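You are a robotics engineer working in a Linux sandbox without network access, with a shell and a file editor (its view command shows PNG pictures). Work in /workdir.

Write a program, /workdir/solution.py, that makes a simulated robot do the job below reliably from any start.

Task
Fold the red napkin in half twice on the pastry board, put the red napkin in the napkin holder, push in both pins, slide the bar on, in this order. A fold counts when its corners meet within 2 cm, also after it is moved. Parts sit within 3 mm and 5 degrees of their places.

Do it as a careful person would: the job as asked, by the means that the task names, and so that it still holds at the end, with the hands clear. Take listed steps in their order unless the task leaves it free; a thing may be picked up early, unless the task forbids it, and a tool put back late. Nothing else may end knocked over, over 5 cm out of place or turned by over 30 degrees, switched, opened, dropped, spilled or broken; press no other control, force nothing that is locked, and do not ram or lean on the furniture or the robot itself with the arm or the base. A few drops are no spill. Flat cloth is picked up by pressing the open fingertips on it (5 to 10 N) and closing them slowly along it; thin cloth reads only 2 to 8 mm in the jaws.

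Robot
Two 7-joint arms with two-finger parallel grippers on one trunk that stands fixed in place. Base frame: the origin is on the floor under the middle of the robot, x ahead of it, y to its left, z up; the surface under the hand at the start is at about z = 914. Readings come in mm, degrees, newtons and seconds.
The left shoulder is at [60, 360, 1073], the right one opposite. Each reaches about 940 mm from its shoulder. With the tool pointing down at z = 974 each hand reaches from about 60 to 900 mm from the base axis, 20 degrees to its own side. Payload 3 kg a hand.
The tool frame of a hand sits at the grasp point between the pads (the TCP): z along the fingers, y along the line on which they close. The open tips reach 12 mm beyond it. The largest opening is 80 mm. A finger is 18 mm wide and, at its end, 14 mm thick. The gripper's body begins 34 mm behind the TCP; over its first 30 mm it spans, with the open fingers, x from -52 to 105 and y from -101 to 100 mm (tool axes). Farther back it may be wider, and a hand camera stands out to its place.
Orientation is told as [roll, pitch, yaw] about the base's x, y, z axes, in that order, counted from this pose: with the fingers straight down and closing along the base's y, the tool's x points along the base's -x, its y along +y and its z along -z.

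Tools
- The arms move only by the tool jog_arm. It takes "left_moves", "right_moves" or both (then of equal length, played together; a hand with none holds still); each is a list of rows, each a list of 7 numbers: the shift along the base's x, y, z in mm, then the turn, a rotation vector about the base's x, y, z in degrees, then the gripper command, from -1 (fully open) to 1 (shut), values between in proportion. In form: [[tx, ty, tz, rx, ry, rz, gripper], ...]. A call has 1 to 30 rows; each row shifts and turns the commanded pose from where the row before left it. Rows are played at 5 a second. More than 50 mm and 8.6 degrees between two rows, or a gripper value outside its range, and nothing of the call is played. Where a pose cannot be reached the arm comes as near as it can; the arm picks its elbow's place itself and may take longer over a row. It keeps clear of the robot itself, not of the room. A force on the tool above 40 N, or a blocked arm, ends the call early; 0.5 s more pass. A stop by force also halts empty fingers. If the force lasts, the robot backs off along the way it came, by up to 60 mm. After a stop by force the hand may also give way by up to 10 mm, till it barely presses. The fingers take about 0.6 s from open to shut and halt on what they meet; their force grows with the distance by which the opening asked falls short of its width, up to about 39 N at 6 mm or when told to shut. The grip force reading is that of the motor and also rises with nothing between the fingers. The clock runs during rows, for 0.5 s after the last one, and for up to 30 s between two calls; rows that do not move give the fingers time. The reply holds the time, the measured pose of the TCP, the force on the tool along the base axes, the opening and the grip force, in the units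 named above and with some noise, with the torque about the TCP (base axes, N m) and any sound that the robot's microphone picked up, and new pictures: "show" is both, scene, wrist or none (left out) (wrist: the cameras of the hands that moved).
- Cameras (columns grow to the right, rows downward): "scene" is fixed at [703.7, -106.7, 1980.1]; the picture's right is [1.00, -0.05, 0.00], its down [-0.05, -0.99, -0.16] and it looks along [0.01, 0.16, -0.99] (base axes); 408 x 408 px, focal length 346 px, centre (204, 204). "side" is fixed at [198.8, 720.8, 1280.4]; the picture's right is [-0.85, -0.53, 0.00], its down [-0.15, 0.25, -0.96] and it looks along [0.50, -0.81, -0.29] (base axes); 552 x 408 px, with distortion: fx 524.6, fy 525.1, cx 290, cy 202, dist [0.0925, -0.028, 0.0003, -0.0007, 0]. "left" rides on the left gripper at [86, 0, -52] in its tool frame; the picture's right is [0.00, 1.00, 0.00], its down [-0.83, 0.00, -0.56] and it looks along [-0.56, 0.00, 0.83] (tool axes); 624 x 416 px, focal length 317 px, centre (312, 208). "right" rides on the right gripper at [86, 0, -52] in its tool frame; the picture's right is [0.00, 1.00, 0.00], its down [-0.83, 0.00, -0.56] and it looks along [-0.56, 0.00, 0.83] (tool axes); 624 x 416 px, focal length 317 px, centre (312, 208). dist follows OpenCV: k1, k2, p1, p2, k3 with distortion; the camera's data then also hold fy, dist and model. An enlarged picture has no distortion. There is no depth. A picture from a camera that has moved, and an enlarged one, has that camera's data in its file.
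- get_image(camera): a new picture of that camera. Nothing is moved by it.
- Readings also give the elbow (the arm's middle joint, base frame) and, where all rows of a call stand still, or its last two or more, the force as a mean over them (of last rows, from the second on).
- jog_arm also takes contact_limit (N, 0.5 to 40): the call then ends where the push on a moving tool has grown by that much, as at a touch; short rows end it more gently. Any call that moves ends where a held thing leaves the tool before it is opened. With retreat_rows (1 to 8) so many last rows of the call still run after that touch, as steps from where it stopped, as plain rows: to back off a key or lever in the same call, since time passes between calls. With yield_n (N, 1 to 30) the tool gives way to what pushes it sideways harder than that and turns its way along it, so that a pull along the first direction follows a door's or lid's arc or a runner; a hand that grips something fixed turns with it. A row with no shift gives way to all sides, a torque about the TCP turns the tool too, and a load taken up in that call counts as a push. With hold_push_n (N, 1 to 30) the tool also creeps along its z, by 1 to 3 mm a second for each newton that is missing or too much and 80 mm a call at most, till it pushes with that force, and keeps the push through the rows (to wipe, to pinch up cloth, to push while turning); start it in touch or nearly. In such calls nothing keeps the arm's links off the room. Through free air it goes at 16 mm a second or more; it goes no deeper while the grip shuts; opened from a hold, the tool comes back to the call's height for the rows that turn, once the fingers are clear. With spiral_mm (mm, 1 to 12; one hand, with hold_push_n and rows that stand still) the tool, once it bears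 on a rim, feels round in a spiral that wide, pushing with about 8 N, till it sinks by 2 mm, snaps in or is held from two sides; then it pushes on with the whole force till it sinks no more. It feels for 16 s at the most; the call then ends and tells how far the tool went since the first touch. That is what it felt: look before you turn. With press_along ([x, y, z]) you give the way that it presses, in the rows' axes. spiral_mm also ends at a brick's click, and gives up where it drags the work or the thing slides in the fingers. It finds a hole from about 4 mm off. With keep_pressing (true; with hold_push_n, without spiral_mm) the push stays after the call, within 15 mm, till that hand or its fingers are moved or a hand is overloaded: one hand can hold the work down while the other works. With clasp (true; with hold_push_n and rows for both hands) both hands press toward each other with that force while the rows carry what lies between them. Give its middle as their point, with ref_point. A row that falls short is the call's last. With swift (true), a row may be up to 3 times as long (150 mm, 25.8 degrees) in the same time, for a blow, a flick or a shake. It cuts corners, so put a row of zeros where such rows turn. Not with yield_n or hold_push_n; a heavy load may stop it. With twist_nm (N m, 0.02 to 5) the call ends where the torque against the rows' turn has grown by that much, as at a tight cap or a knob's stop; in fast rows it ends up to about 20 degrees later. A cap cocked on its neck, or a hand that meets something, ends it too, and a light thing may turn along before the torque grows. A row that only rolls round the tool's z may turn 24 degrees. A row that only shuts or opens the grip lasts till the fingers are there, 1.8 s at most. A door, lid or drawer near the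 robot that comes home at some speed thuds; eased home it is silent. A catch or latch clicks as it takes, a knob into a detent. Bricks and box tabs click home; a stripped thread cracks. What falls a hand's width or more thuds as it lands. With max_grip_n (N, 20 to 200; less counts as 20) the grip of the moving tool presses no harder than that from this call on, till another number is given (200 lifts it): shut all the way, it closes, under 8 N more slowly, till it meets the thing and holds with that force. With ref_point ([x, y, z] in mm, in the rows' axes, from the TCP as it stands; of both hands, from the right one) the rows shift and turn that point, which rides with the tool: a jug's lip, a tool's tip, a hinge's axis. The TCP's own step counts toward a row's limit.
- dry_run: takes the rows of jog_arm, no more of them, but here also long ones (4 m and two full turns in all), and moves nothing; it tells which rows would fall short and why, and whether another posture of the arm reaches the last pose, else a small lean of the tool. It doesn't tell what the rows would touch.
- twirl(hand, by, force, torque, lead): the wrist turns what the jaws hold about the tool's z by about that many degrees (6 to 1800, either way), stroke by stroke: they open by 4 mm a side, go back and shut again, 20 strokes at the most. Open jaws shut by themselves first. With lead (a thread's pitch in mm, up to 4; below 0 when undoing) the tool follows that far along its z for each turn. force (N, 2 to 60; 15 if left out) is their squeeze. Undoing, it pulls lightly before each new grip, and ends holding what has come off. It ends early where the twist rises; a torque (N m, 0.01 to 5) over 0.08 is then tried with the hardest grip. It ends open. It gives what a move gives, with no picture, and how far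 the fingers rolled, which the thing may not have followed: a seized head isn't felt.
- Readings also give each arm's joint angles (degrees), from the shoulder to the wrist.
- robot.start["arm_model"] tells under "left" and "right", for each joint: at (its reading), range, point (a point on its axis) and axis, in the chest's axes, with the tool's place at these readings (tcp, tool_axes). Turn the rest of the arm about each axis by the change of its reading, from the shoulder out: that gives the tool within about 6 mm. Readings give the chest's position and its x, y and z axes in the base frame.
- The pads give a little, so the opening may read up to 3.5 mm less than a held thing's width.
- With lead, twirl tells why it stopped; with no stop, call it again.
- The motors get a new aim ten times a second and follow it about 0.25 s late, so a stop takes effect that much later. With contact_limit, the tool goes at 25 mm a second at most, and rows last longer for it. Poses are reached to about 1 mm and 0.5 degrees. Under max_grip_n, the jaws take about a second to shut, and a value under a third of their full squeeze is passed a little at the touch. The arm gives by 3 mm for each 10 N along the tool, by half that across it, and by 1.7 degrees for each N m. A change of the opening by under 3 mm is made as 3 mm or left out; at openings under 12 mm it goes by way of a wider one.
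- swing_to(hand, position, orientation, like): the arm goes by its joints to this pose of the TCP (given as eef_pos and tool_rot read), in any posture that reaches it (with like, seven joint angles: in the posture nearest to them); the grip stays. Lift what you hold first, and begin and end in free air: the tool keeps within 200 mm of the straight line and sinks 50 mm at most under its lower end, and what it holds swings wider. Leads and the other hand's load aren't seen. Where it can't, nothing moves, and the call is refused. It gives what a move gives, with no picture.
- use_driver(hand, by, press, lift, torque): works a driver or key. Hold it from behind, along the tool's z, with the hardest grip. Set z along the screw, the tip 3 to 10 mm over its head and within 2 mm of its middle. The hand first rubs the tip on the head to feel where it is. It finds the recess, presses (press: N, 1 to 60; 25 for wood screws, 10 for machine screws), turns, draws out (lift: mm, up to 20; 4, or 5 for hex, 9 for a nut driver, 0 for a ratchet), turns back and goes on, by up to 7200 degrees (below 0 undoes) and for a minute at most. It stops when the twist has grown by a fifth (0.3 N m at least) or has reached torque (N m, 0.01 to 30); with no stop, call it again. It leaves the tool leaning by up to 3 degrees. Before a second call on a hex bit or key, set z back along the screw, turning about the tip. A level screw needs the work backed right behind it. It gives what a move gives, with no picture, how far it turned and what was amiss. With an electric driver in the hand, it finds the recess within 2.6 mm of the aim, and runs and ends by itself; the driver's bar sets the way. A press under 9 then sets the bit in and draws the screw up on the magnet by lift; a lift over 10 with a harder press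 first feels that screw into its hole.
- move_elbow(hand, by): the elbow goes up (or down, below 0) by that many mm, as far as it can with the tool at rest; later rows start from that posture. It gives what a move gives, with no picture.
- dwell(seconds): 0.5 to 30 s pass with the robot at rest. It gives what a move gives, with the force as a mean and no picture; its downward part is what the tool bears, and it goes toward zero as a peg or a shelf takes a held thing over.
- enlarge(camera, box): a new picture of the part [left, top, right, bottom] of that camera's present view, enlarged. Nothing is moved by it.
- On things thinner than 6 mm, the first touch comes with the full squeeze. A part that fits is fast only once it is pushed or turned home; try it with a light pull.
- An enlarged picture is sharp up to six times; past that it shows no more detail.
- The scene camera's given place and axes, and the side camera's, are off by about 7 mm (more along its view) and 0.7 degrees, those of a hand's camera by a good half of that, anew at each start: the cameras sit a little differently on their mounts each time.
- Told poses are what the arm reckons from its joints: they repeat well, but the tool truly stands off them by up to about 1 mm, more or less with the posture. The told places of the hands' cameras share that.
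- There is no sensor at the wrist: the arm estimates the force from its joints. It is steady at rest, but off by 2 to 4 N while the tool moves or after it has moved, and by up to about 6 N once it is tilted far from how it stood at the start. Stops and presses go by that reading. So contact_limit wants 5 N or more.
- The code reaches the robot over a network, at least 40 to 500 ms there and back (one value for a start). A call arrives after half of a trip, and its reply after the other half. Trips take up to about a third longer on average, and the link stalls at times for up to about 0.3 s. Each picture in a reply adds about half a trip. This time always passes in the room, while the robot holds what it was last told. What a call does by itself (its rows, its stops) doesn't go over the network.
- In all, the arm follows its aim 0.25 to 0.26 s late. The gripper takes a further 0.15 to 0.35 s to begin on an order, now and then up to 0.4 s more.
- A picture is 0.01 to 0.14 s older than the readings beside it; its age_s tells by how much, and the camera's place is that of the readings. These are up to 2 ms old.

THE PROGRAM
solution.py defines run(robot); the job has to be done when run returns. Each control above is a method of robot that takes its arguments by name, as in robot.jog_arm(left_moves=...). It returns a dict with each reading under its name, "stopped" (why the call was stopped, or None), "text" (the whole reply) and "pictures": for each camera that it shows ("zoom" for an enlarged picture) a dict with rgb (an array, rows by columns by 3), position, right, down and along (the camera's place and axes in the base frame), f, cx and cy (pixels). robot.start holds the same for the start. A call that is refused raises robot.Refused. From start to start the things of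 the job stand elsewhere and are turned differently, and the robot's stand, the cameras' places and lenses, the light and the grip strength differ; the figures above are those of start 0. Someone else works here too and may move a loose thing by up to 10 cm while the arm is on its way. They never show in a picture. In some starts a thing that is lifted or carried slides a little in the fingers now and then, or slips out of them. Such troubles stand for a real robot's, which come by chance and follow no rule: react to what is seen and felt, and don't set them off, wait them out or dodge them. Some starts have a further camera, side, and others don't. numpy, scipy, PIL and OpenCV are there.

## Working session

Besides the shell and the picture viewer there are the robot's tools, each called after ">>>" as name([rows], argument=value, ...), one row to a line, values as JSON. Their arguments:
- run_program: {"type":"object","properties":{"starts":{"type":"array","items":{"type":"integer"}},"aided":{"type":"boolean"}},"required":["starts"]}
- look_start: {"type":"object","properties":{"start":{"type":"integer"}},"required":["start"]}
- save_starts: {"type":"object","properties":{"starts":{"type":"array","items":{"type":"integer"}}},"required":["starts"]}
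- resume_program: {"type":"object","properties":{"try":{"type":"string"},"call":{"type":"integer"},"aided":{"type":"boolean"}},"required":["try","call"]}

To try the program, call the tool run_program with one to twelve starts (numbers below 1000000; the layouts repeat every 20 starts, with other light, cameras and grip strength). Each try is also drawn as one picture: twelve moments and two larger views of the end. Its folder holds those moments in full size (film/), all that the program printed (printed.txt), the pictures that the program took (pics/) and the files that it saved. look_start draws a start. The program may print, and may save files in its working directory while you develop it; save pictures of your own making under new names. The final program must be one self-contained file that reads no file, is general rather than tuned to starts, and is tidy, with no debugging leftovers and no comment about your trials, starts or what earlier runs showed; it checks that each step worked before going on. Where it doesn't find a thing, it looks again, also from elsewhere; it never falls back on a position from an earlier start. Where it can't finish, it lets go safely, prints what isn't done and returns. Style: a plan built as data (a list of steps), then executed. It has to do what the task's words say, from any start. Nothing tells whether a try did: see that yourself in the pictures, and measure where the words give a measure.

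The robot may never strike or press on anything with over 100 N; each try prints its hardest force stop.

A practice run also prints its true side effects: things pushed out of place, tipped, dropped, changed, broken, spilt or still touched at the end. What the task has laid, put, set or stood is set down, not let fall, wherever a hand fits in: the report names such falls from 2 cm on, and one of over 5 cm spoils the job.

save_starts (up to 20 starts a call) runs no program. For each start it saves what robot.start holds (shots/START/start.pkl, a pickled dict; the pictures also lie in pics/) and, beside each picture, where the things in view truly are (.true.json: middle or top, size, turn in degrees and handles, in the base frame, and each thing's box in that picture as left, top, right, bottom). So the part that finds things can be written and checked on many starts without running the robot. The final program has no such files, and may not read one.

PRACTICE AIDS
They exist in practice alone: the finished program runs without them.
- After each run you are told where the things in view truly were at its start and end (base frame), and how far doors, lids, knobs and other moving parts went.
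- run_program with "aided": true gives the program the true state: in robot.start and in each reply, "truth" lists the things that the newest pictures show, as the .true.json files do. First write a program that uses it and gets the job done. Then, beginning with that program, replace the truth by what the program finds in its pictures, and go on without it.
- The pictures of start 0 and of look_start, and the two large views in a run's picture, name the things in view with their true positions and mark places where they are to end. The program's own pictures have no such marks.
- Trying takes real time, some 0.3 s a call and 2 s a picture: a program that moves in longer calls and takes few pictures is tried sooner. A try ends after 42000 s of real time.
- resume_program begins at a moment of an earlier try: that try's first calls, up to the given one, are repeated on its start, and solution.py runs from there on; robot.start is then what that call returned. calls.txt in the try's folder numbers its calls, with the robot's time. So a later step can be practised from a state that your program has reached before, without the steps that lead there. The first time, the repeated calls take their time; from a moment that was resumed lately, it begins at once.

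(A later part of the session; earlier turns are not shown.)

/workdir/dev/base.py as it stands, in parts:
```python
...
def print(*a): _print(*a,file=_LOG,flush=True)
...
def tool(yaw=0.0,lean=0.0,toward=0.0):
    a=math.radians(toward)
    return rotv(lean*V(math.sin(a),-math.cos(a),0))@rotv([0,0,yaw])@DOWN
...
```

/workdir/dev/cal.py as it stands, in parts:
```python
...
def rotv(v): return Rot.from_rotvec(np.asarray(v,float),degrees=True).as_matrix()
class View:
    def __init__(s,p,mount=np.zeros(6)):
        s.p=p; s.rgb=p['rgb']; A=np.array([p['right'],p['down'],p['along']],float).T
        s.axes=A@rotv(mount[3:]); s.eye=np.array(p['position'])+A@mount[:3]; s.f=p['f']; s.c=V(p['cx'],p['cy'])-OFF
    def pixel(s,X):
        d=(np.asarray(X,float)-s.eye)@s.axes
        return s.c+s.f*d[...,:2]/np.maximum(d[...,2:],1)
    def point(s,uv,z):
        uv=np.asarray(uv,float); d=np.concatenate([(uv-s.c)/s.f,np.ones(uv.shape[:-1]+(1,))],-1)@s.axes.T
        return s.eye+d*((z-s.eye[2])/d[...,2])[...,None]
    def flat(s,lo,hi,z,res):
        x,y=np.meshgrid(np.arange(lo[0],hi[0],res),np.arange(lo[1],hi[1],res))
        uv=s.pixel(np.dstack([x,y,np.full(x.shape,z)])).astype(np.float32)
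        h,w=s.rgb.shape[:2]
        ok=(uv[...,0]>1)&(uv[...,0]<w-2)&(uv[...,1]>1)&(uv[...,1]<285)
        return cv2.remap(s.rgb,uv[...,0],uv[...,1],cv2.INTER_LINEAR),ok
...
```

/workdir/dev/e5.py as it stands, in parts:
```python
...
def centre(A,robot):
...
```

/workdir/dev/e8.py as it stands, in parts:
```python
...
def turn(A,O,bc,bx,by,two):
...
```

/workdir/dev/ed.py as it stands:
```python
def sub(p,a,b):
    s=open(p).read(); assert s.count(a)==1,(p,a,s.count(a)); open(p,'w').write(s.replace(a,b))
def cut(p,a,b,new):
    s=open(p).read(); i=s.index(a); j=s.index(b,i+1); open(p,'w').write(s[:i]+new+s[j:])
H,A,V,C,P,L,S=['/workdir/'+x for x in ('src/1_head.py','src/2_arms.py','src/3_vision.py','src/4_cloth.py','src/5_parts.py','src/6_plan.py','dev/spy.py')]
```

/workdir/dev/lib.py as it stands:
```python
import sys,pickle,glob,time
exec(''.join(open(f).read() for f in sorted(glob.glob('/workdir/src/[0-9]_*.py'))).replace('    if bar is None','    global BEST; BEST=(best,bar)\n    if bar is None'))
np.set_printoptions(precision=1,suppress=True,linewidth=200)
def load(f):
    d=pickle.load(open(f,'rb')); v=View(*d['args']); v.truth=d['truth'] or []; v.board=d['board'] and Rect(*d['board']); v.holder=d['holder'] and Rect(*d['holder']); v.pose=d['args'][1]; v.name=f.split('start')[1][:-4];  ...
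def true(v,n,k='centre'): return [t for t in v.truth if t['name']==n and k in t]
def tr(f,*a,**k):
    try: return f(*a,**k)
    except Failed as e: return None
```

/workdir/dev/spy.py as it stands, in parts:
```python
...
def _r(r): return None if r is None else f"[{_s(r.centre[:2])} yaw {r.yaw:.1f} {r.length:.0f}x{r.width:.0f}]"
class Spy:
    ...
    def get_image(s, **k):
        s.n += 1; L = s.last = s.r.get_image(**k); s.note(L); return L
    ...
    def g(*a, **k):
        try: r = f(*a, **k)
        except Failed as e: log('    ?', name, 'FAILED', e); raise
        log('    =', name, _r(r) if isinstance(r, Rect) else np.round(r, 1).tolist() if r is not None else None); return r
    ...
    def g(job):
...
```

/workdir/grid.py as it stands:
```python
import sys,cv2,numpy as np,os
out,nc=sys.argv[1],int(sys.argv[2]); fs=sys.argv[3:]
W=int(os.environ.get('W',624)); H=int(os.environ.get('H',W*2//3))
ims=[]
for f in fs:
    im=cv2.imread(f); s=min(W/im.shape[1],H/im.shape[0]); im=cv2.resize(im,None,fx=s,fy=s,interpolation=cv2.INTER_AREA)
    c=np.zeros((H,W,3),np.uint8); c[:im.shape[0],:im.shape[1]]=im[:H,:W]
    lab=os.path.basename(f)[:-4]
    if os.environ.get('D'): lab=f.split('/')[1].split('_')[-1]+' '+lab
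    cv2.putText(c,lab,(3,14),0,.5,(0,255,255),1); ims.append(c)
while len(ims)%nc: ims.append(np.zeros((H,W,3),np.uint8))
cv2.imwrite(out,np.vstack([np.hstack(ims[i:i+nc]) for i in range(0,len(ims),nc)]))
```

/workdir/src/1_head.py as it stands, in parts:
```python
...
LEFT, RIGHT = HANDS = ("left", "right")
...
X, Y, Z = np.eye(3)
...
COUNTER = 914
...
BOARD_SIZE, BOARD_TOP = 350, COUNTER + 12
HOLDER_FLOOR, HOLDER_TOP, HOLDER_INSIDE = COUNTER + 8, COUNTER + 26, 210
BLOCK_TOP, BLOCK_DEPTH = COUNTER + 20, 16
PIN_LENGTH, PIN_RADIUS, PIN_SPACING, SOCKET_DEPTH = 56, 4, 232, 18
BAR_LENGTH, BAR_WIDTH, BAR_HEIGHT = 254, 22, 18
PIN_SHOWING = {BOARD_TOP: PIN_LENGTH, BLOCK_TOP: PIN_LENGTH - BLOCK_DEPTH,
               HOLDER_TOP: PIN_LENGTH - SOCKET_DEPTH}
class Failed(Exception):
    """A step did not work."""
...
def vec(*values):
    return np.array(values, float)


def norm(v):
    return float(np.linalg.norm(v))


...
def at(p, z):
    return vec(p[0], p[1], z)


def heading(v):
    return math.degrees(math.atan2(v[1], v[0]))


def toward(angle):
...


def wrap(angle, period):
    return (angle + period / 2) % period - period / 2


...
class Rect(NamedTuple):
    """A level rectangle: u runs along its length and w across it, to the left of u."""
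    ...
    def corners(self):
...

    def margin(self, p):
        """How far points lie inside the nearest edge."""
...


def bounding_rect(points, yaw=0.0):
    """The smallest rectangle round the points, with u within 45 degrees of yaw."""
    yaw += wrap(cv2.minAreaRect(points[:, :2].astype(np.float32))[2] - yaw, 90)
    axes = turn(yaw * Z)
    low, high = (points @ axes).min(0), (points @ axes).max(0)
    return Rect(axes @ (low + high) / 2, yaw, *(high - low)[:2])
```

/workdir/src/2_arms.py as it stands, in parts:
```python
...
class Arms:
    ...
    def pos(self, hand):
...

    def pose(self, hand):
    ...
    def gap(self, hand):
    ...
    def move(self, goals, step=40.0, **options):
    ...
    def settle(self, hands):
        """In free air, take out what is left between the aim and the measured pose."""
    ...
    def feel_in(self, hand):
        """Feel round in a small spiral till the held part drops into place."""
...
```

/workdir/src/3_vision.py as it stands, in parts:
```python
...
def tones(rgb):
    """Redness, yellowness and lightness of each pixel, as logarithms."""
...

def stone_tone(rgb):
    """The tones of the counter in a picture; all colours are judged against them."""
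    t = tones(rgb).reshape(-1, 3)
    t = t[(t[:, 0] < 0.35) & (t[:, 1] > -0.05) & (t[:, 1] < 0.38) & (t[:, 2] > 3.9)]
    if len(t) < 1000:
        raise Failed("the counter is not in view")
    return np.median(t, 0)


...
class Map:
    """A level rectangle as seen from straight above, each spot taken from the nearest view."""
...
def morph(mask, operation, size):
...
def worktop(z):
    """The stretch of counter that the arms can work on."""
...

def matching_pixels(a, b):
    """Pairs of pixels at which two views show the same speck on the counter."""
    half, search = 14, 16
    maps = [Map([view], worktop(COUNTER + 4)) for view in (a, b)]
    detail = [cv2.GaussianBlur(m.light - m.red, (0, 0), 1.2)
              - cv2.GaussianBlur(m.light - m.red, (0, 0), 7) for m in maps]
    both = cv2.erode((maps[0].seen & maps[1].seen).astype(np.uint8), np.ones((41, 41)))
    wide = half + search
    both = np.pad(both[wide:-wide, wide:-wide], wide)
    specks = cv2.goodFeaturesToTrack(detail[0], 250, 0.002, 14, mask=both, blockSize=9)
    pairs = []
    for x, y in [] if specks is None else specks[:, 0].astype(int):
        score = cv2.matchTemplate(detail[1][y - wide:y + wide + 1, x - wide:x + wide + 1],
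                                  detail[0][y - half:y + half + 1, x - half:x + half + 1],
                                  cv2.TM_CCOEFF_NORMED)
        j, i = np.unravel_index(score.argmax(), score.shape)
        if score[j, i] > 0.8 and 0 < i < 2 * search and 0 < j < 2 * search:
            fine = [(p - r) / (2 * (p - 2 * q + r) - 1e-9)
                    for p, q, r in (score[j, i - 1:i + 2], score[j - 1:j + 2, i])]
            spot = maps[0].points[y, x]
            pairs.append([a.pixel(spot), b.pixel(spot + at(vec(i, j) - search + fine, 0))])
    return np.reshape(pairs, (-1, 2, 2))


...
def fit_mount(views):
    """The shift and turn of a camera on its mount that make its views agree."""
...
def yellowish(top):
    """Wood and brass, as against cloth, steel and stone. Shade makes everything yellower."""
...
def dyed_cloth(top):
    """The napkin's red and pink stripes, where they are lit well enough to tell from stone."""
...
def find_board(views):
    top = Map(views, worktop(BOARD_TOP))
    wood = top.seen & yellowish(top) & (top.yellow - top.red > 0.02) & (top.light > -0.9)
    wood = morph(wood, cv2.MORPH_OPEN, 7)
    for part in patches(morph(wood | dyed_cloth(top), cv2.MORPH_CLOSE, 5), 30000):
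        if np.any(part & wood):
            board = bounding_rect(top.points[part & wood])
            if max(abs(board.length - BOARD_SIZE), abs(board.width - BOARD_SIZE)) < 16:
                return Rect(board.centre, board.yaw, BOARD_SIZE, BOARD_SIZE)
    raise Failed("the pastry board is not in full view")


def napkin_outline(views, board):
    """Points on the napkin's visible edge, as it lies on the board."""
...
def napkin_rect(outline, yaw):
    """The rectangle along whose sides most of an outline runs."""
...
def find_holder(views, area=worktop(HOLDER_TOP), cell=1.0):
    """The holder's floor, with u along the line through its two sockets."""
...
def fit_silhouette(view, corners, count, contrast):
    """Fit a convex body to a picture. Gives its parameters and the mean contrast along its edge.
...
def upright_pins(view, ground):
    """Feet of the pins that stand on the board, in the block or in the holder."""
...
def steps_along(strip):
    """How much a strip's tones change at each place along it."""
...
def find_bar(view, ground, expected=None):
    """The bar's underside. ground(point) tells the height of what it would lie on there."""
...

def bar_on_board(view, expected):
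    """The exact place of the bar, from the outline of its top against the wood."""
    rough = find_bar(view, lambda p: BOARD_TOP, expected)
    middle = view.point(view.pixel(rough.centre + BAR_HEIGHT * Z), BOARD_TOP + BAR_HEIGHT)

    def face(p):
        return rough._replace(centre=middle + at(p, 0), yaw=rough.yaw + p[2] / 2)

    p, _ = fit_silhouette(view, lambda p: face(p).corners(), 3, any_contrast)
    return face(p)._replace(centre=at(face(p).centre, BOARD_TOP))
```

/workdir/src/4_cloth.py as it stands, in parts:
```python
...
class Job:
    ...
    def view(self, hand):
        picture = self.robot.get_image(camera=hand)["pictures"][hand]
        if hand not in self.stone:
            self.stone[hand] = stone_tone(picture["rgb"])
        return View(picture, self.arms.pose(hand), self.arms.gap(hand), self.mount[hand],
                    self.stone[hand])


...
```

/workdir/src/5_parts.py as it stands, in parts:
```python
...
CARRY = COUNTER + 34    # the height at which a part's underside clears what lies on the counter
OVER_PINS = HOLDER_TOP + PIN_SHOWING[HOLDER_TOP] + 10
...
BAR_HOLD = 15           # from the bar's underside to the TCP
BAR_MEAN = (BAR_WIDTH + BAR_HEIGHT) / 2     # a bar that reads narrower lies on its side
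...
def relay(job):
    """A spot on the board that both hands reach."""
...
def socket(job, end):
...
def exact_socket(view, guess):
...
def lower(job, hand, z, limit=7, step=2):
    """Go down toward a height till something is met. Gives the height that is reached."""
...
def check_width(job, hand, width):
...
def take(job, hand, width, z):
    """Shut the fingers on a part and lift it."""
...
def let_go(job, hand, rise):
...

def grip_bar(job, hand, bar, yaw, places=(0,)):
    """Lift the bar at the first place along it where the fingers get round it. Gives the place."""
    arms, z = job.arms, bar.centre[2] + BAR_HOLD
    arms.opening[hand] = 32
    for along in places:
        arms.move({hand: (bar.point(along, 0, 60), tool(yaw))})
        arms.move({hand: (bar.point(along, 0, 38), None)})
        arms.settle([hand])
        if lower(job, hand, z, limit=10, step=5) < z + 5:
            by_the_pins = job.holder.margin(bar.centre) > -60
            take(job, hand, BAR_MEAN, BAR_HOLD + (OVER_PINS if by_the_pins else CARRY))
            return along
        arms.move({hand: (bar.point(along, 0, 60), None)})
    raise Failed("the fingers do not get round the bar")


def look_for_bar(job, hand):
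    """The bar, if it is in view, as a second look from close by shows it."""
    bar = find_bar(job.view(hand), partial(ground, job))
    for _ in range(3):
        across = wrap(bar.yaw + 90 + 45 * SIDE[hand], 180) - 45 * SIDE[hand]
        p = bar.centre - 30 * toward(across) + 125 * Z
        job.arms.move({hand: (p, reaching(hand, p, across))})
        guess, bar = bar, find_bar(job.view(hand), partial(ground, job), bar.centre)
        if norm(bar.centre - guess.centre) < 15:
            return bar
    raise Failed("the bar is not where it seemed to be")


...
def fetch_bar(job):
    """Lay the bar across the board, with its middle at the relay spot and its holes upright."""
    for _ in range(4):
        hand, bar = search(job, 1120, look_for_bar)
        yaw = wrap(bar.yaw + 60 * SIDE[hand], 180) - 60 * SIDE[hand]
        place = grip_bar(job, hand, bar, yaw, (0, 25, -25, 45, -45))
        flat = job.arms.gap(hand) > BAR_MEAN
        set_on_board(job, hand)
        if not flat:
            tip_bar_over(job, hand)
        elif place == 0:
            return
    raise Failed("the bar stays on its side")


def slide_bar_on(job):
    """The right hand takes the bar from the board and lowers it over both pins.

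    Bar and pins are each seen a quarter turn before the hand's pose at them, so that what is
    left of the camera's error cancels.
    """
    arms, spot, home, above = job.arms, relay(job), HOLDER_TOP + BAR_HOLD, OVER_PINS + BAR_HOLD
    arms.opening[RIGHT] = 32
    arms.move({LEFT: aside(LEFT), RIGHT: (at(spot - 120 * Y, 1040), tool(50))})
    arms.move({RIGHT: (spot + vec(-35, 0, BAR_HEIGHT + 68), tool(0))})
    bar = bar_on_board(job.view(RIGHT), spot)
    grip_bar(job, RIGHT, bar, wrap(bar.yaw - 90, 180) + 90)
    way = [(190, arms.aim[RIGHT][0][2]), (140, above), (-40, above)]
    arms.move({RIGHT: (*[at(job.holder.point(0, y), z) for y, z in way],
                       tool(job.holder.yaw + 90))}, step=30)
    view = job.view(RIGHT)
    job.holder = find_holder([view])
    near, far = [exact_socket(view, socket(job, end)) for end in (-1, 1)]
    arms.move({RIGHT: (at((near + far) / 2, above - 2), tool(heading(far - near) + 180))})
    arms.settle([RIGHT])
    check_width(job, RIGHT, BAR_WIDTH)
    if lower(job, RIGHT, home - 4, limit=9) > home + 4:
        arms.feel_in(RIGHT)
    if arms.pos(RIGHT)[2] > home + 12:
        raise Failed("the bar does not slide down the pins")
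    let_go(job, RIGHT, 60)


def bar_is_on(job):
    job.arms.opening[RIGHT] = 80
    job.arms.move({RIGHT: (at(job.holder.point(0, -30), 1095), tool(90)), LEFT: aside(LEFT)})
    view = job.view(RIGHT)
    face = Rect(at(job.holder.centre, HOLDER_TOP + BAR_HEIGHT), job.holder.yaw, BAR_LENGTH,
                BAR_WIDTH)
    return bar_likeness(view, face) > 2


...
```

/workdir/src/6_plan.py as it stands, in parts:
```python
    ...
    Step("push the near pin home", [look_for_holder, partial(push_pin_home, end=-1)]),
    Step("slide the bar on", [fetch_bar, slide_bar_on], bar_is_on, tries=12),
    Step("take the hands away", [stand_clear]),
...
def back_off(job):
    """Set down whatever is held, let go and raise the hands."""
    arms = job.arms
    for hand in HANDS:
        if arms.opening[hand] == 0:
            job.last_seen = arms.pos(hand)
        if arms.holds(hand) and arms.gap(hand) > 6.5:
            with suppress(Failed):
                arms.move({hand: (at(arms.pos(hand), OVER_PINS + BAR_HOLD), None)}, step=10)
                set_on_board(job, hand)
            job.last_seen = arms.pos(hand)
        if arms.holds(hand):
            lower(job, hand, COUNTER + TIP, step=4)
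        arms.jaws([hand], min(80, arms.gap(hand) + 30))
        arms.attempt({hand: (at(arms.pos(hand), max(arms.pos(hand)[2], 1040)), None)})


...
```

```bash
cd /workdir && python3 - <<'E'
exec(open('dev/ed.py').read())
t=open(V).read()
a=t.index("def stone_tone"); b=t.index("class View")
t=t[:a]+t[b:]
t=t.replace('''def matching_pixels(a, b):''','''def stone_tone(view):
    """The commonest light tone in a view of the counter; all colours are judged against it."""
    top = Map([view], worktop(COUNTER), 4)
    found = top.tones[top.seen]
    found = found[found[:, 2] > np.percentile(found[:, 2], 90) - 0.9]
    counts, red, yellow = np.histogram2d(found[:, 0], found[:, 1], np.arange(-0.8, 1.4, 0.02))
    i, j = np.unravel_index(cv2.GaussianBlur(counts, (0, 0), 1.5).argmax(), counts.shape)
    return np.median(found[np.linalg.norm(found[:, :2] - (red[i], yellow[j]), axis=1) < 0.12], 0)


def matching_pixels(a, b):''')
a=t.index("def bar_on_board")
t=t[:a]+'''def bar_on_board(view, expected):
    """The exact place of the bar, from the outline of its top against the wood."""
    rough = find_bar(view, lambda p: BOARD_TOP, expected)
    ends = [view.point(view.pixel(rough.point(end * BAR_LENGTH / 2, 0, BAR_HEIGHT)),
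                       BOARD_TOP + BAR_HEIGHT) for end in (-1, 1)]

    def face(p):
        return Rect(np.mean(ends, 0) + at(p, 0), rough.yaw + p[2] / 2,
                    norm(ends[1] - ends[0]) + 2 * p[3], BAR_WIDTH)

    p, _ = fit_silhouette(view, lambda p: face(p).corners(), 4, any_contrast)
    return face(p)._replace(centre=at(face(p).centre, BOARD_TOP))


def same_end(before, after, bar):
    """How alike two views show the hole and the edge at the bar's left end."""
    end = max((bar.point(end * BAR_LENGTH / 2, 0, BAR_HEIGHT) for end in (-1, 1)), key=Y.dot)
    strip = Rect(end, bar.yaw, 80, 12)
    return float(np.corrcoef([steps_along(Map([v], strip).tones) for v in (before, after)])[0, 1])


'''
open(V,'w').write(t)
sub(C,'''        picture = self.robot.get_image(camera=hand)["pictures"][hand]
        if hand not in self.stone:
            self.stone[hand] = stone_tone(picture["rgb"])
        return View(picture, self.arms.pose(hand), self.arms.gap(hand), self.mount[hand],
                    self.stone[hand])
''','''        picture = self.robot.get_image(camera=hand)["pictures"][hand]
        view = partial(View, picture, self.arms.pose(hand), self.arms.gap(hand), self.mount[hand])
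        if hand not in self.stone:
            self.stone[hand] = stone_tone(view())
        return view(self.stone[hand])
''')
t=open(P).read()
a=t.index("def grip_bar"); b=t.index("def look_for_bar")
t=t[:a]+'''def reach_round_bar(job, hand, bar, yaw, places=(0,)):
    """Lower the open fingers at the first place along the bar where they fit. Gives the place."""
    arms, z = job.arms, bar.centre[2] + BAR_HOLD
    arms.opening[hand] = 32
    for along in places:
        arms.move({hand: (bar.point(along, 0, 60), tool(yaw))})
        arms.move({hand: (bar.point(along, 0, 38), None)})
        arms.settle([hand])
        if lower(job, hand, z, limit=10, step=5) < z + 5:
            return along
        arms.move({hand: (bar.point(along, 0, 60), None)})
    raise Failed("the fingers do not get round the bar")


'''+t[b:]
t=t.replace('''        place = grip_bar(job, hand, bar, yaw, (0, 25, -25, 45, -45))
''','''        place = reach_round_bar(job, hand, bar, yaw, (0, 25, -25, 45, -45))
        by_the_pins = job.holder.margin(bar.centre) > -60
        take(job, hand, BAR_MEAN, BAR_HOLD + (OVER_PINS if by_the_pins else CARRY))
''')
a=t.index("def slide_bar_on"); b=t.index("def bar_is_on")
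t=t[:a]+'''def grip_bar(job):
    """The right hand takes the bar by its very middle, while the left one watches its end."""
    arms, spot = job.arms, relay(job)
    arms.opening.update({LEFT: 80, RIGHT: 32})
    arms.move({LEFT: (spot + vec(0, 215, 150), tool(-90)),
               RIGHT: (at(spot - 120 * Y, 1040), tool(50))})
    arms.move({RIGHT: (spot + vec(-35, 0, BAR_HEIGHT + 68), tool(0))})
    before = job.view(LEFT)
    bar = bar_on_board(job.view(RIGHT), spot)
    reach_round_bar(job, RIGHT, bar, wrap(bar.yaw - 90, 180) + 90)
    if same_end(before, job.view(LEFT), bar) < 0.6:
        raise Failed("the bar has been moved")
    take(job, RIGHT, BAR_WIDTH, BAR_HOLD + CARRY)


def slide_bar_on(job):
    """Lower the bar over both pins, with a small circling as it meets their heads.

    Bar and pins are each seen a quarter turn before the hand's pose at them, so that what is
    left of the camera's error cancels. The pins' known spacing gives the scale.
    """
    arms, home, above = job.arms, HOLDER_TOP + BAR_HOLD, OVER_PINS + BAR_HOLD
    way = [(190, arms.aim[RIGHT][0][2]), (140, above), (-40, above)]
    arms.move({RIGHT: (*[at(job.holder.point(0, y), z) for y, z in way],
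                       tool(job.holder.yaw + 90))}, step=30)
    view = job.view(RIGHT)
    job.holder = find_holder([view])
    near, far = [exact_socket(view, socket(job, end)) for end in (-1, 1)]
    middle = view.eye + ((near + far) / 2 - view.eye) * PIN_SPACING / norm(far - near)
    arms.move({RIGHT: (at(middle, above - 2), tool(heading(far - near) + 180))})
    arms.settle([RIGHT])
    check_width(job, RIGHT, BAR_WIDTH)
    heads = home + PIN_SHOWING[HOLDER_TOP]
    circling = [at(middle + 2.5 * toward(45 * k), heads - 1 - k / 3) for k in range(16)]
    arms.move({RIGHT: (at(middle, heads - 1), *circling, at(middle, heads - 6), None)}, step=4)
    if lower(job, RIGHT, home - 4, limit=9) > home + 4:
        arms.feel_in(RIGHT)
    if arms.pos(RIGHT)[2] > home + 8:
        raise Failed("the bar does not slide down the pins")
    let_go(job, RIGHT, 60)


'''+t[b:]
open(P,'w').write(t)
sub(L,'[fetch_bar, slide_bar_on]','[fetch_bar, grip_bar, slide_bar_on]')
sub(L,'''                arms.move({hand: (at(arms.pos(hand), OVER_PINS + BAR_HOLD), None)}, step=10)
''','''                arms.move({hand: (at(arms.pos(hand), OVER_PINS + 65), None)}, step=10)
''')
E
cat > dev/h4.py <<'E'
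exec(open('/workdir/dev/lib.py').read())
d='runs/065_start156/'
def ld(f,stone=None,mount=np.zeros(6)):
    a=pickle.load(open(f,'rb'))['args']; return View(*a[:3],mount,*([] if stone is None else [stone]))
st={h:stone_tone(ld(sorted(glob.glob(d+f'v*calibrate_{h}.pkl'))[0])) for h in 'lr'}
m={h:fit_mount([ld(f,st[h]) for f in sorted(glob.glob(d+f'v*calibrate_{h}.pkl'))]) for h in 'lr'}; print(m)
for a,b in [(14,15),(17,18),(20,21)]:
    vs=[ld(d+f'v{a:03d}_measures_l.pkl',st['l'],m['l']),ld(d+f'v{b:03d}_measures_r.pkl',st['r'],m['r'])]
    B=tr(find_board,vs); print(B, B and napkin_rect(napkin_outline(vs,B),B.yaw))
v=ld(d+'v002_calibrate_l.pkl',st['l'],m['l']); print(upright_pins(v,BLOCK_TOP),tr(find_bar,v,lambda p:914))
E
python3 dev/h4.py; python3 dev/h1.py | tail -1
```

```text
{'l': array([-1.7, -2.6,  0.6, -0.1,  0.3, -0.1]), 'r': array([-0.4,  0.4,  3.9,  0.3, -0.2,  0.4])}
Rect(centre=array([787. ,   7.9, 926. ]), yaw=0.8487643003463745, length=350, width=350) Rect(centre=array([747. ,  11.3, 928. ]), yaw=np.float64(4.35082174884796), length=np.float64(290.98114831076265), width=np.float64(285.4697029057858))
None None
Rect(centre=array([786. ,   8.7, 926. ]), yaw=0.8746768236160278, length=350, width=350) Rect(centre=array([745.8,  11.2, 928. ]), yaw=np.float64(4.496299542943774), length=np.float64(293.5649005373276), width=np.float64(286.63294406482373))
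[array([705.2, 422.1, 934. ])] Rect(centre=array([671.6, 322.8, 913.3]), yaw=6.203447901691831, length=254, width=22)
[ 0.7 -0.4  0.8 -0.5 -0.4 -0.4] [1.3 1.  1.4 1.  1.4 0.9]
```

>>> save_starts(starts=[300,301,302,303,304,305,306,307,308,309,310,311,312,313,314,315,316,317,318,319])

```text
shots/300: start.pkl, pics/000_scene.true.json, pics/000_right.true.json, pics/000_left.true.json, pics/000_side.true.json
shots/301: start.pkl, pics/000_scene.true.json, pics/000_right.true.json, pics/000_left.true.json, pics/000_side.true.json
shots/302: start.pkl, pics/000_scene.true.json, pics/000_right.true.json, pics/000_left.true.json, pics/000_side.true.json
shots/303: start.pkl, pics/000_scene.true.json, pics/000_right.true.json, pics/000_left.true.json, pics/000_side.true.json
shots/304: start.pkl, pics/000_scene.true.json, pics/000_right.true.json, pics/000_left.true.json, pics/000_side.true.json
shots/305: start.pkl, pics/000_scene.true.json, pics/000_right.true.json, pics/000_left.true.json, pics/000_side.true.json
shots/306: start.pkl, pics/000_scene.true.json, pics/000_right.true.json, pics/000_left.true.json, pics/000_side.true.json
shots/307: start.pkl, pics/000_scene.true.json, pics/000_right.true.json, pics/000_left.true.json, pics/000_side.true.json
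shots/308: start.pkl, pics/000_scene.true.json, pics/000_right.true.json, pics/000_left.true.json, pics/000_side.true.json
shots/309: start.pkl, pics/000_scene.true.json, pics/000_right.true.json, pics/000_left.true.json, pics/000_side.true.json
shots/310: start.pkl, pics/000_scene.true.json, pics/000_right.true.json, pics/000_left.true.json, pics/000_side.true.json
shots/311: start.pkl, pics/000_scene.true.json, pics/000_right.true.json, pics/000_left.true.json, pics/000_side.true.json
shots/312: start.pkl, pics/000_scene.true.json, pics/000_right.true.json, pics/000_left.true.json, pics/000_side.true.json
shots/313: start.pkl, pics/000_scene.true.json, pics/000_right.true.json, pics/000_left.true.json, pics/000_side.true.json
shots/314: start.pkl, pics/000_scene.true.json, pics/000_right.true.json, pics/000_left.true.json, pics/000_side.true.json
shots/315: start.pkl, pics/000_scene.true.json, pics/000_right.true.json, pics/000_left.true.json, pics/000_side.true.json
shots/316: start.pkl, pics/000_scene.true.json, pics/000_right.true.json, pics/000_left.true.json, pics/000_side.true.json
shots/317: start.pkl, pics/000_scene.true.json, pics/000_right.true.json, pics/000_left.true.json, pics/000_side.true.json
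shots/318: start.pkl, pics/000_scene.true.json, pics/000_right.true.json, pics/000_left.true.json, pics/000_side.true.json
shots/319: start.pkl, pics/000_scene.true.json, pics/000_right.true.json, pics/000_left.true.json, pics/000_side.true.json
```

```bash
cd /workdir && D=1 W=235 python3 grid.py v/g.png 8 shots/3??/pics/000_left.png shots/3??/pics/000_right.png; cat > dev/h5.py <<'E'
exec(open('/workdir/dev/lib.py').read())
import collections
n=collections.Counter(); ims=[]
for d in sorted(glob.glob('runs/05[027]*')+glob.glob('runs/06[345]*')):
    fs=sorted(glob.glob(d+'/v*_l.pkl'))
    for f in fs:
        k=int(f.split('/v')[1][:3]); g=glob.glob(d+f'/v{k+1:03d}_*_r.pkl')
        if not g or 'calib' in f or 'fold_once' in f or '156' in d: continue
        vs=[load(f),load(g[0])]; z=round(vs[0].pose[0][2],-1),round(vs[0].pose[0][0],-1)
        if z[0]<1125: continue
        B=tr(find_board,vs); n[z,B is not None]+=1
        if B is None and len(ims)<10:
            print(vs[0].name,z)
            top = Map(vs, worktop(BOARD_TOP))
            wood = top.seen & yellowish(top) & (top.yellow - top.red > 0.02) & (top.light > -0.9)
            wood = morph(wood, cv2.MORPH_OPEN, 7)
            im=np.dstack([wood*255,wood*255,(wood|dyed_cloth(top))*255]).astype(np.uint8)[300:1000:2,::2]; ims.append(im)
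print(n); cv2.imwrite('v/h.png',np.hstack(ims))
E
python3 dev/h5.py
```

```text
106/v014_measures_l (np.float64(1130.0), np.float64(700.0))
106/v014_measures_l (np.float64(1130.0), np.float64(700.0))
26/v014_measures_l (np.float64(1130.0), np.float64(700.0))
26/v014_measures_l (np.float64(1130.0), np.float64(700.0))
46/v014_measures_l (np.float64(1130.0), np.float64(700.0))
6/v014_measures_l (np.float64(1130.0), np.float64(700.0))
26/v014_measures_l (np.float64(1130.0), np.float64(700.0))
46/v014_measures_l (np.float64(1130.0), np.float64(700.0))
6/v014_measures_l (np.float64(1130.0), np.float64(700.0))
54/v156_fetch_pin_l (np.float64(1130.0), np.float64(700.0))
Counter({((np.float64(1130.0), np.float64(700.0)), True): 198, ((np.float64(1130.0), np.float64(700.0)), False): 10, ((np.float64(1230.0), np.float64(740.0)), True): 10})
```

View /workdir/v/g.png

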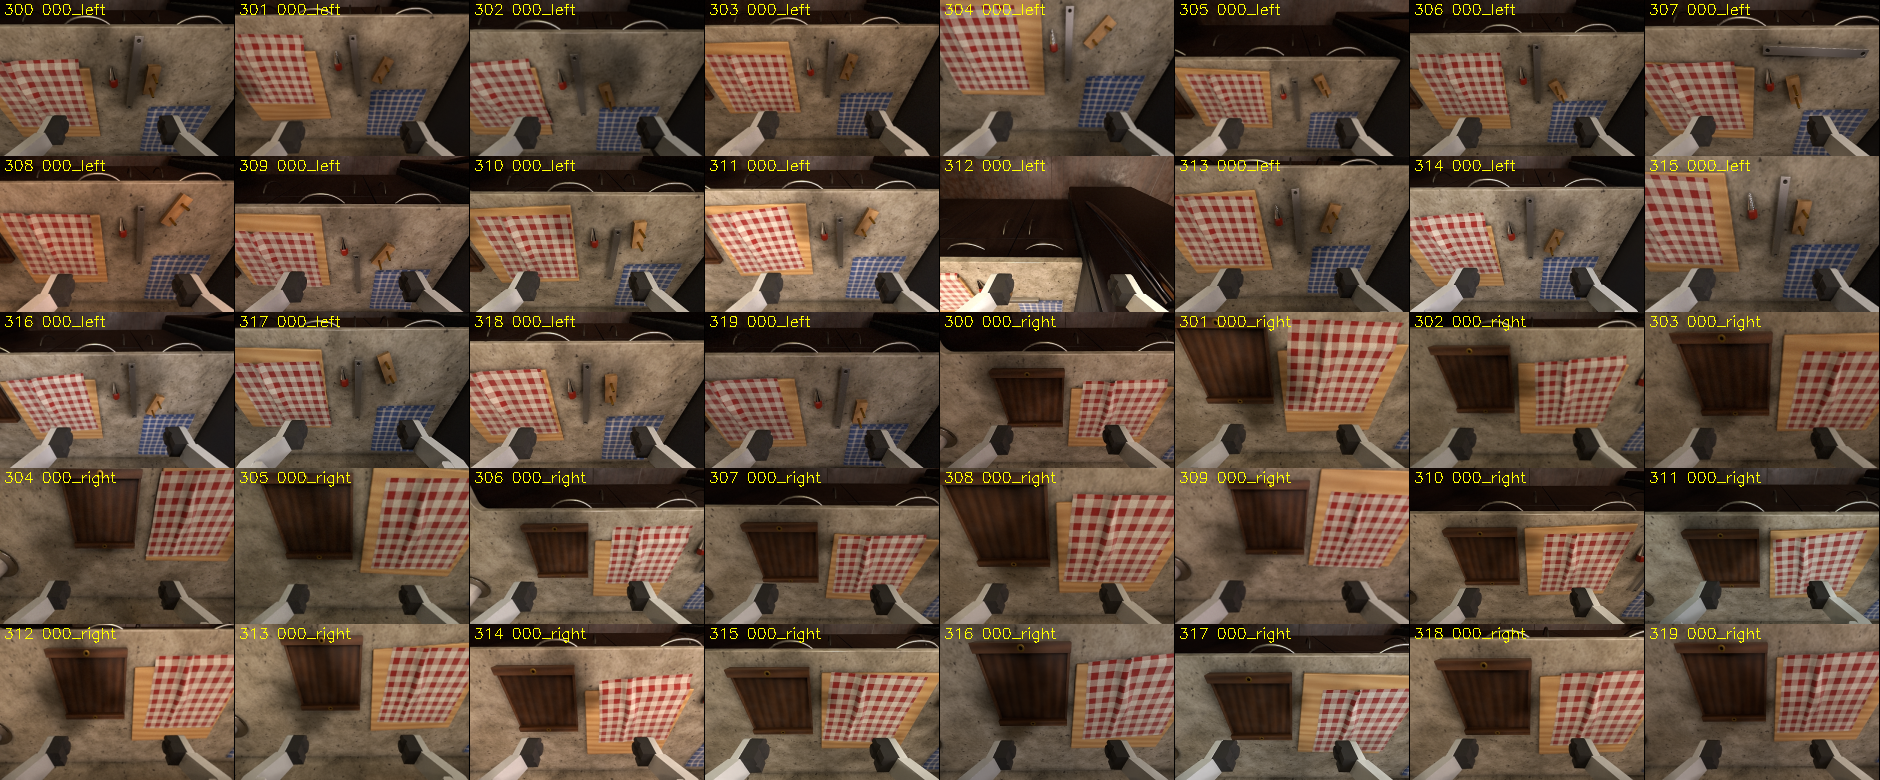

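View /workdir/v/h.png

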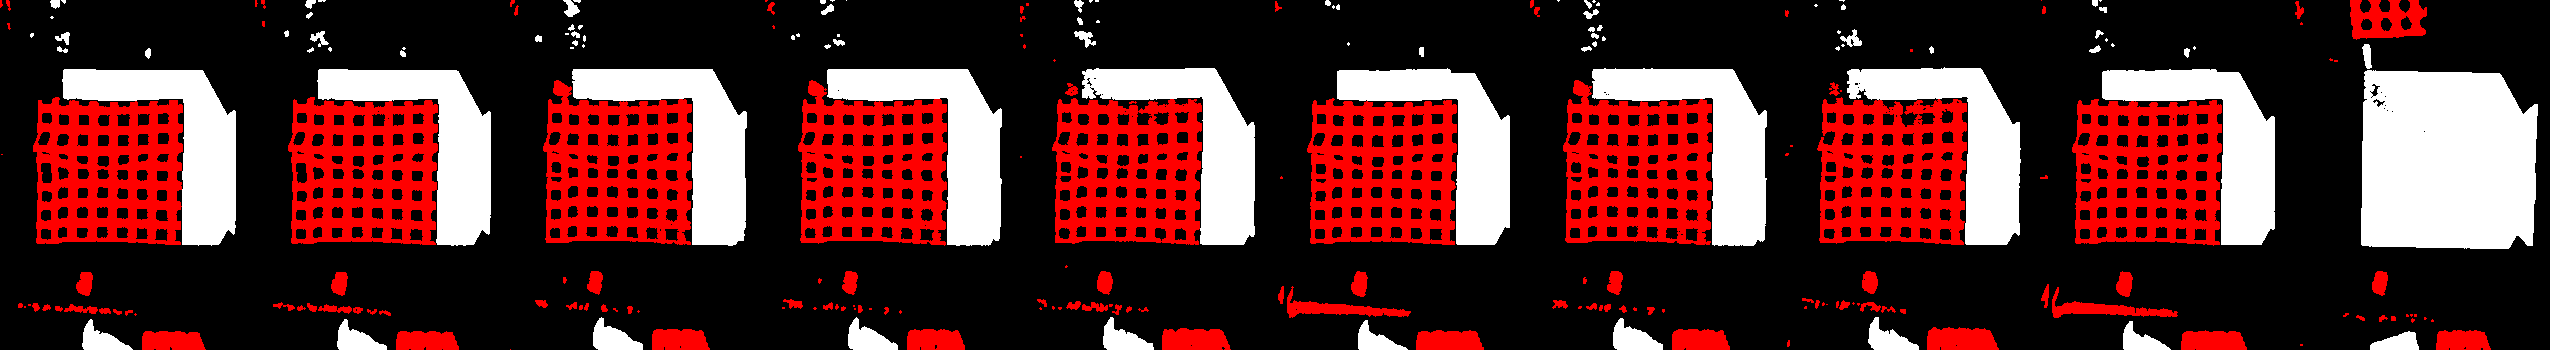

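```bash
cd /workdir && cat > dev/h6.py <<'E'
exec(open('/workdir/dev/lib.py').read())
out={}
for d in sorted(glob.glob('runs/05[027]*')+glob.glob('runs/06[45]*')):
    for f in sorted(glob.glob(d+'/v*_l.pkl')):
        k=int(f.split('/v')[1][:3]); g=glob.glob(d+f'/v{k+1:03d}_*_r.pkl')
        if not g or 'calib' in f or 'fold_once' in f or '156' in d or '065_start42' in d: continue
        vs=[load(f),load(g[0])]
        if vs[0].pose[0][2]<1125: continue
        B=tr(find_board,vs); N=B and 'fetch' not in f and tr(lambda: napkin_rect(napkin_outline(vs,B),B.yaw))
        out[f]=[None if not x else (*x.centre[:2],x.yaw,x.length,x.width) for x in (B,N)]
    for f in sorted(glob.glob(d+'/v*centred*_r.pkl')):
        v=load(f); H=tr(find_holder,[v]); x=H and tr(find_checks,[v],H.point(0,0,8),H.yaw); out[f]=[None,x and (*x.centre[:2],x.yaw,x.length,x.width)]
pickle.dump(out,open(sys.argv[1],'wb'))
E
python3 dev/h6.py /tmp/a.pkl; python3 - <<'E'
exec(open('dev/ed.py').read())
sub(H,'''    """The smallest rectangle round the points, with u within 45 degrees of yaw."""
    yaw += wrap(cv2.minAreaRect(points[:, :2].astype(np.float32))[2] - yaw, 90)
''','''    """The rectangle of least diagonal round the points, with u within 45 degrees of yaw."""
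    hull = points[cv2.convexHull(np.float32(points[:, :2]), returnPoints=False).ravel()]
    yaw = min(yaw + np.arange(-45, 45, 0.1), key=lambda a: norm(np.ptp(hull @ turn(a * Z), axis=0)))
''')
sub(V,'''        if np.any(part & wood):
            board = bounding_rect(top.points[part & wood])
''','''        bulk = wood & part & morph(morph(part, cv2.MORPH_CLOSE, 31), cv2.MORPH_OPEN, 25)
        if bulk.any():
            board = bounding_rect(top.points[bulk])
''')
E
time python3 dev/h6.py /tmp/b.pkl; python3 dev/h4.py | cut -c1-90; python3 - <<'E'
import pickle,numpy as np
np.set_printoptions(precision=1,suppress=True)
a,b=[pickle.load(open(f'/tmp/{x}.pkl','rb')) for x in 'ab']
print(len(a),sum(v[0] is None and 'centred' not in k for k,v in b.items()))
for k in a:
    for x,y in zip(a[k],b[k]):
        if x and y:
            if np.any(np.abs(np.subtract(x,y))>[1.5,1.5,.6,3,3]): print(k,np.array(x),np.array(y))
        elif x or y: print(k,'old' if x else 'new',np.array(x or y))
E
```

```text
{'l': array([-1.7, -2.6,  0.6, -0.1,  0.3, -0.1]), 'r': array([-0.4,  0.4,  3.9,  0.3, -0.
Rect(centre=array([786.6,   7.9, 926. ]), yaw=np.float64(0.9000000000006523), length=350, 
None None
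Rect(centre=array([785.9,   8.8, 926. ]), yaw=np.float64(0.8000000000006509), length=350, 
[array([705.2, 422.1, 934. ])] Rect(centre=array([671.6, 322.8, 913.3]), yaw=6.20344790169
188 0
runs/052_start106/v014_measures_l.pkl new [807.5 -36.    0.  350.  350. ]
runs/052_start106/v014_measures_l.pkl new [728.5  -7.9   0.4 287.8 285.3]
runs/057_start106/v014_measures_l.pkl new [808. -36.   0. 350. 350.]
runs/057_start106/v014_measures_l.pkl new [728.5  -7.8   0.5 287.5 285.2]
runs/057_start26/v014_measures_l.pkl new [808.  -36.5   0.  350.  350. ]
runs/057_start26/v014_measures_l.pkl new [727.7  -8.8   0.4 287.7 284.9]
runs/057_start27/v056_measures_l.pkl [698.8 -53.6  33.6 144.7 232. ] [697.4 -52.3 -35.3 221.3 156.7]
runs/057_start27/v064_measures_l.pkl [699.2 -54.   33.7 144.6 232.5] [697.1 -56.5   2.4 160.9 218.5]
runs/057_start27/v072_measures_l.pkl [698.8 -53.8  33.5 144.7 233.4] [697.1 -56.7   2.3 161.  218.1]
runs/064_start26/v014_measures_l.pkl new [807.4 -37.    0.3 350.  350. ]
runs/064_start26/v014_measures_l.pkl new [727.8  -8.9   0.5 288.1 284.7]
runs/064_start46/v014_measures_l.pkl new [807.9 -37.   -0.8 350.  350. ]
runs/064_start46/v014_measures_l.pkl new [726.5  -9.    0.9 287.5 286.1]
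runs/064_start6/v014_measures_l.pkl new [806. -37.   0. 350. 350.]
runs/064_start6/v014_measures_l.pkl new [726.8  -7.5   0.6 288.  284. ]
runs/065_start54/v156_fetch_pin_l.pkl new [817.7 -32.9   1.3 350.  350. ]
real	0m54.868s
user	0m53.716s
sys	0m5.189s
```

```bash
cd /workdir && ls && wc -l src/* && cat build.py && cat dev/vary1.py && cat dev/vary.py | tail -30
```

```text
build.py
dev
f2.sh
grid.py
l.sh
pics
runs
shots
solution.py
src
src_v2
src_v3
src_v3b
src_v4
src_v5
src_v6
src_v7
src_v8
src_v9
st
start0
t.sh
t2.sh
truth.py
v
  155 src/1_head.py
  116 src/2_arms.py
  428 src/3_vision.py
  255 src/4_cloth.py
  337 src/5_parts.py
   71 src/6_plan.py
 1362 total
"""build.py final | dev [first last [statefile]]"""
import sys,glob
src=''.join(open(f).read() for f in sorted(glob.glob('/workdir/src/[0-9]_*.py')))
a=sys.argv[1:]
if a[0]=='dev':
    st=[open(f,'rb').read() for f in a[3:]]
    src+=f"\n\nFIRST,LAST,STATE={a[1] if len(a)>1 else 0},{a[2] if len(a)>2 else 99},{st!r}\n"+open('/workdir/dev/vary.py').read()+open('/workdir/dev/spy.py').read()
compile(src,'solution.py','exec'); open('/workdir/solution.py','w').write(src); print(len(src.splitlines()),'lines')
SHOTS=['fold_once','fold_again','carry_napkin','centre_napkin']
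PROBE=[]
TRACE=['find_board','napkin_rect','find_holder','find_checks']
def VARY(key): pass
_held=check_held
def check_held(job,hands):
    p=np.mean([job.arms.pos(h) for h in hands],0); job.robot.shot(f'p{job.robot.n:03d}',job,at(p,(p[2]+930)/2),70*len(hands))
    O=np.array(job.robot.nap['own_corners']); log('HELD',job.robot.tag[0],[job.arms.gap(h) for h in hands],'03',_s(O[0]-O[3]),'12',_s(O[1]-O[2]),'32',_s(O[3]-O[2]),'z',_s(O[:,2]-926))
    _held(job,hands)
TRACE+=['survey_error','upright_pins','exact_socket','find_bar','bar_on_board','lying_pin']
def close(job,name,box=(192,260,432,416)):
    s=job.robot; s.n+=1; L=s.r.enlarge(camera='right',box=list(box)); s.note(L)
    im=L['pictures']['zoom']['rgb'][:,:,::-1].astype(float)
    cv2.imwrite(f'z{s.n:03d}_{name}.png',np.uint8(255*np.clip(im/np.percentile(im,99),0,1)**.6))
SHOTS=['fold_once','fold_again','carry_napkin','centre_napkin']
PROBE=[]
TRACE=['find_board','napkin_rect','find_holder','find_checks']
def VARY(key): pass
_held=check_held
def check_held(job,hands):
    p=np.mean([job.arms.pos(h) for h in hands],0); job.robot.shot(f'p{job.robot.n:03d}',job,at(p,(p[2]+930)/2),70*len(hands))
    O=np.array(job.robot.nap['own_corners']); log('HELD',job.robot.tag[0],[job.arms.gap(h) for h in hands],'03',_s(O[0]-O[3]),'12',_s(O[1]-O[2]),'32',_s(O[3]-O[2]),'z',_s(O[:,2]-926))
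    _held(job,hands)
TRACE+=['survey_error','upright_pins','exact_socket','find_bar','bar_on_board','lying_pin']
def close(job,name,box=(192,260,432,416)):
    s=job.robot; s.n+=1; L=s.r.enlarge(camera='right',box=list(box)); s.note(L)
    im=L['pictures']['zoom']['rgb'][:,:,::-1].astype(float)
    cv2.imwrite(f'z{s.n:03d}_{name}.png',np.uint8(255*np.clip(im/np.percentile(im,99),0,1)**.6))
```

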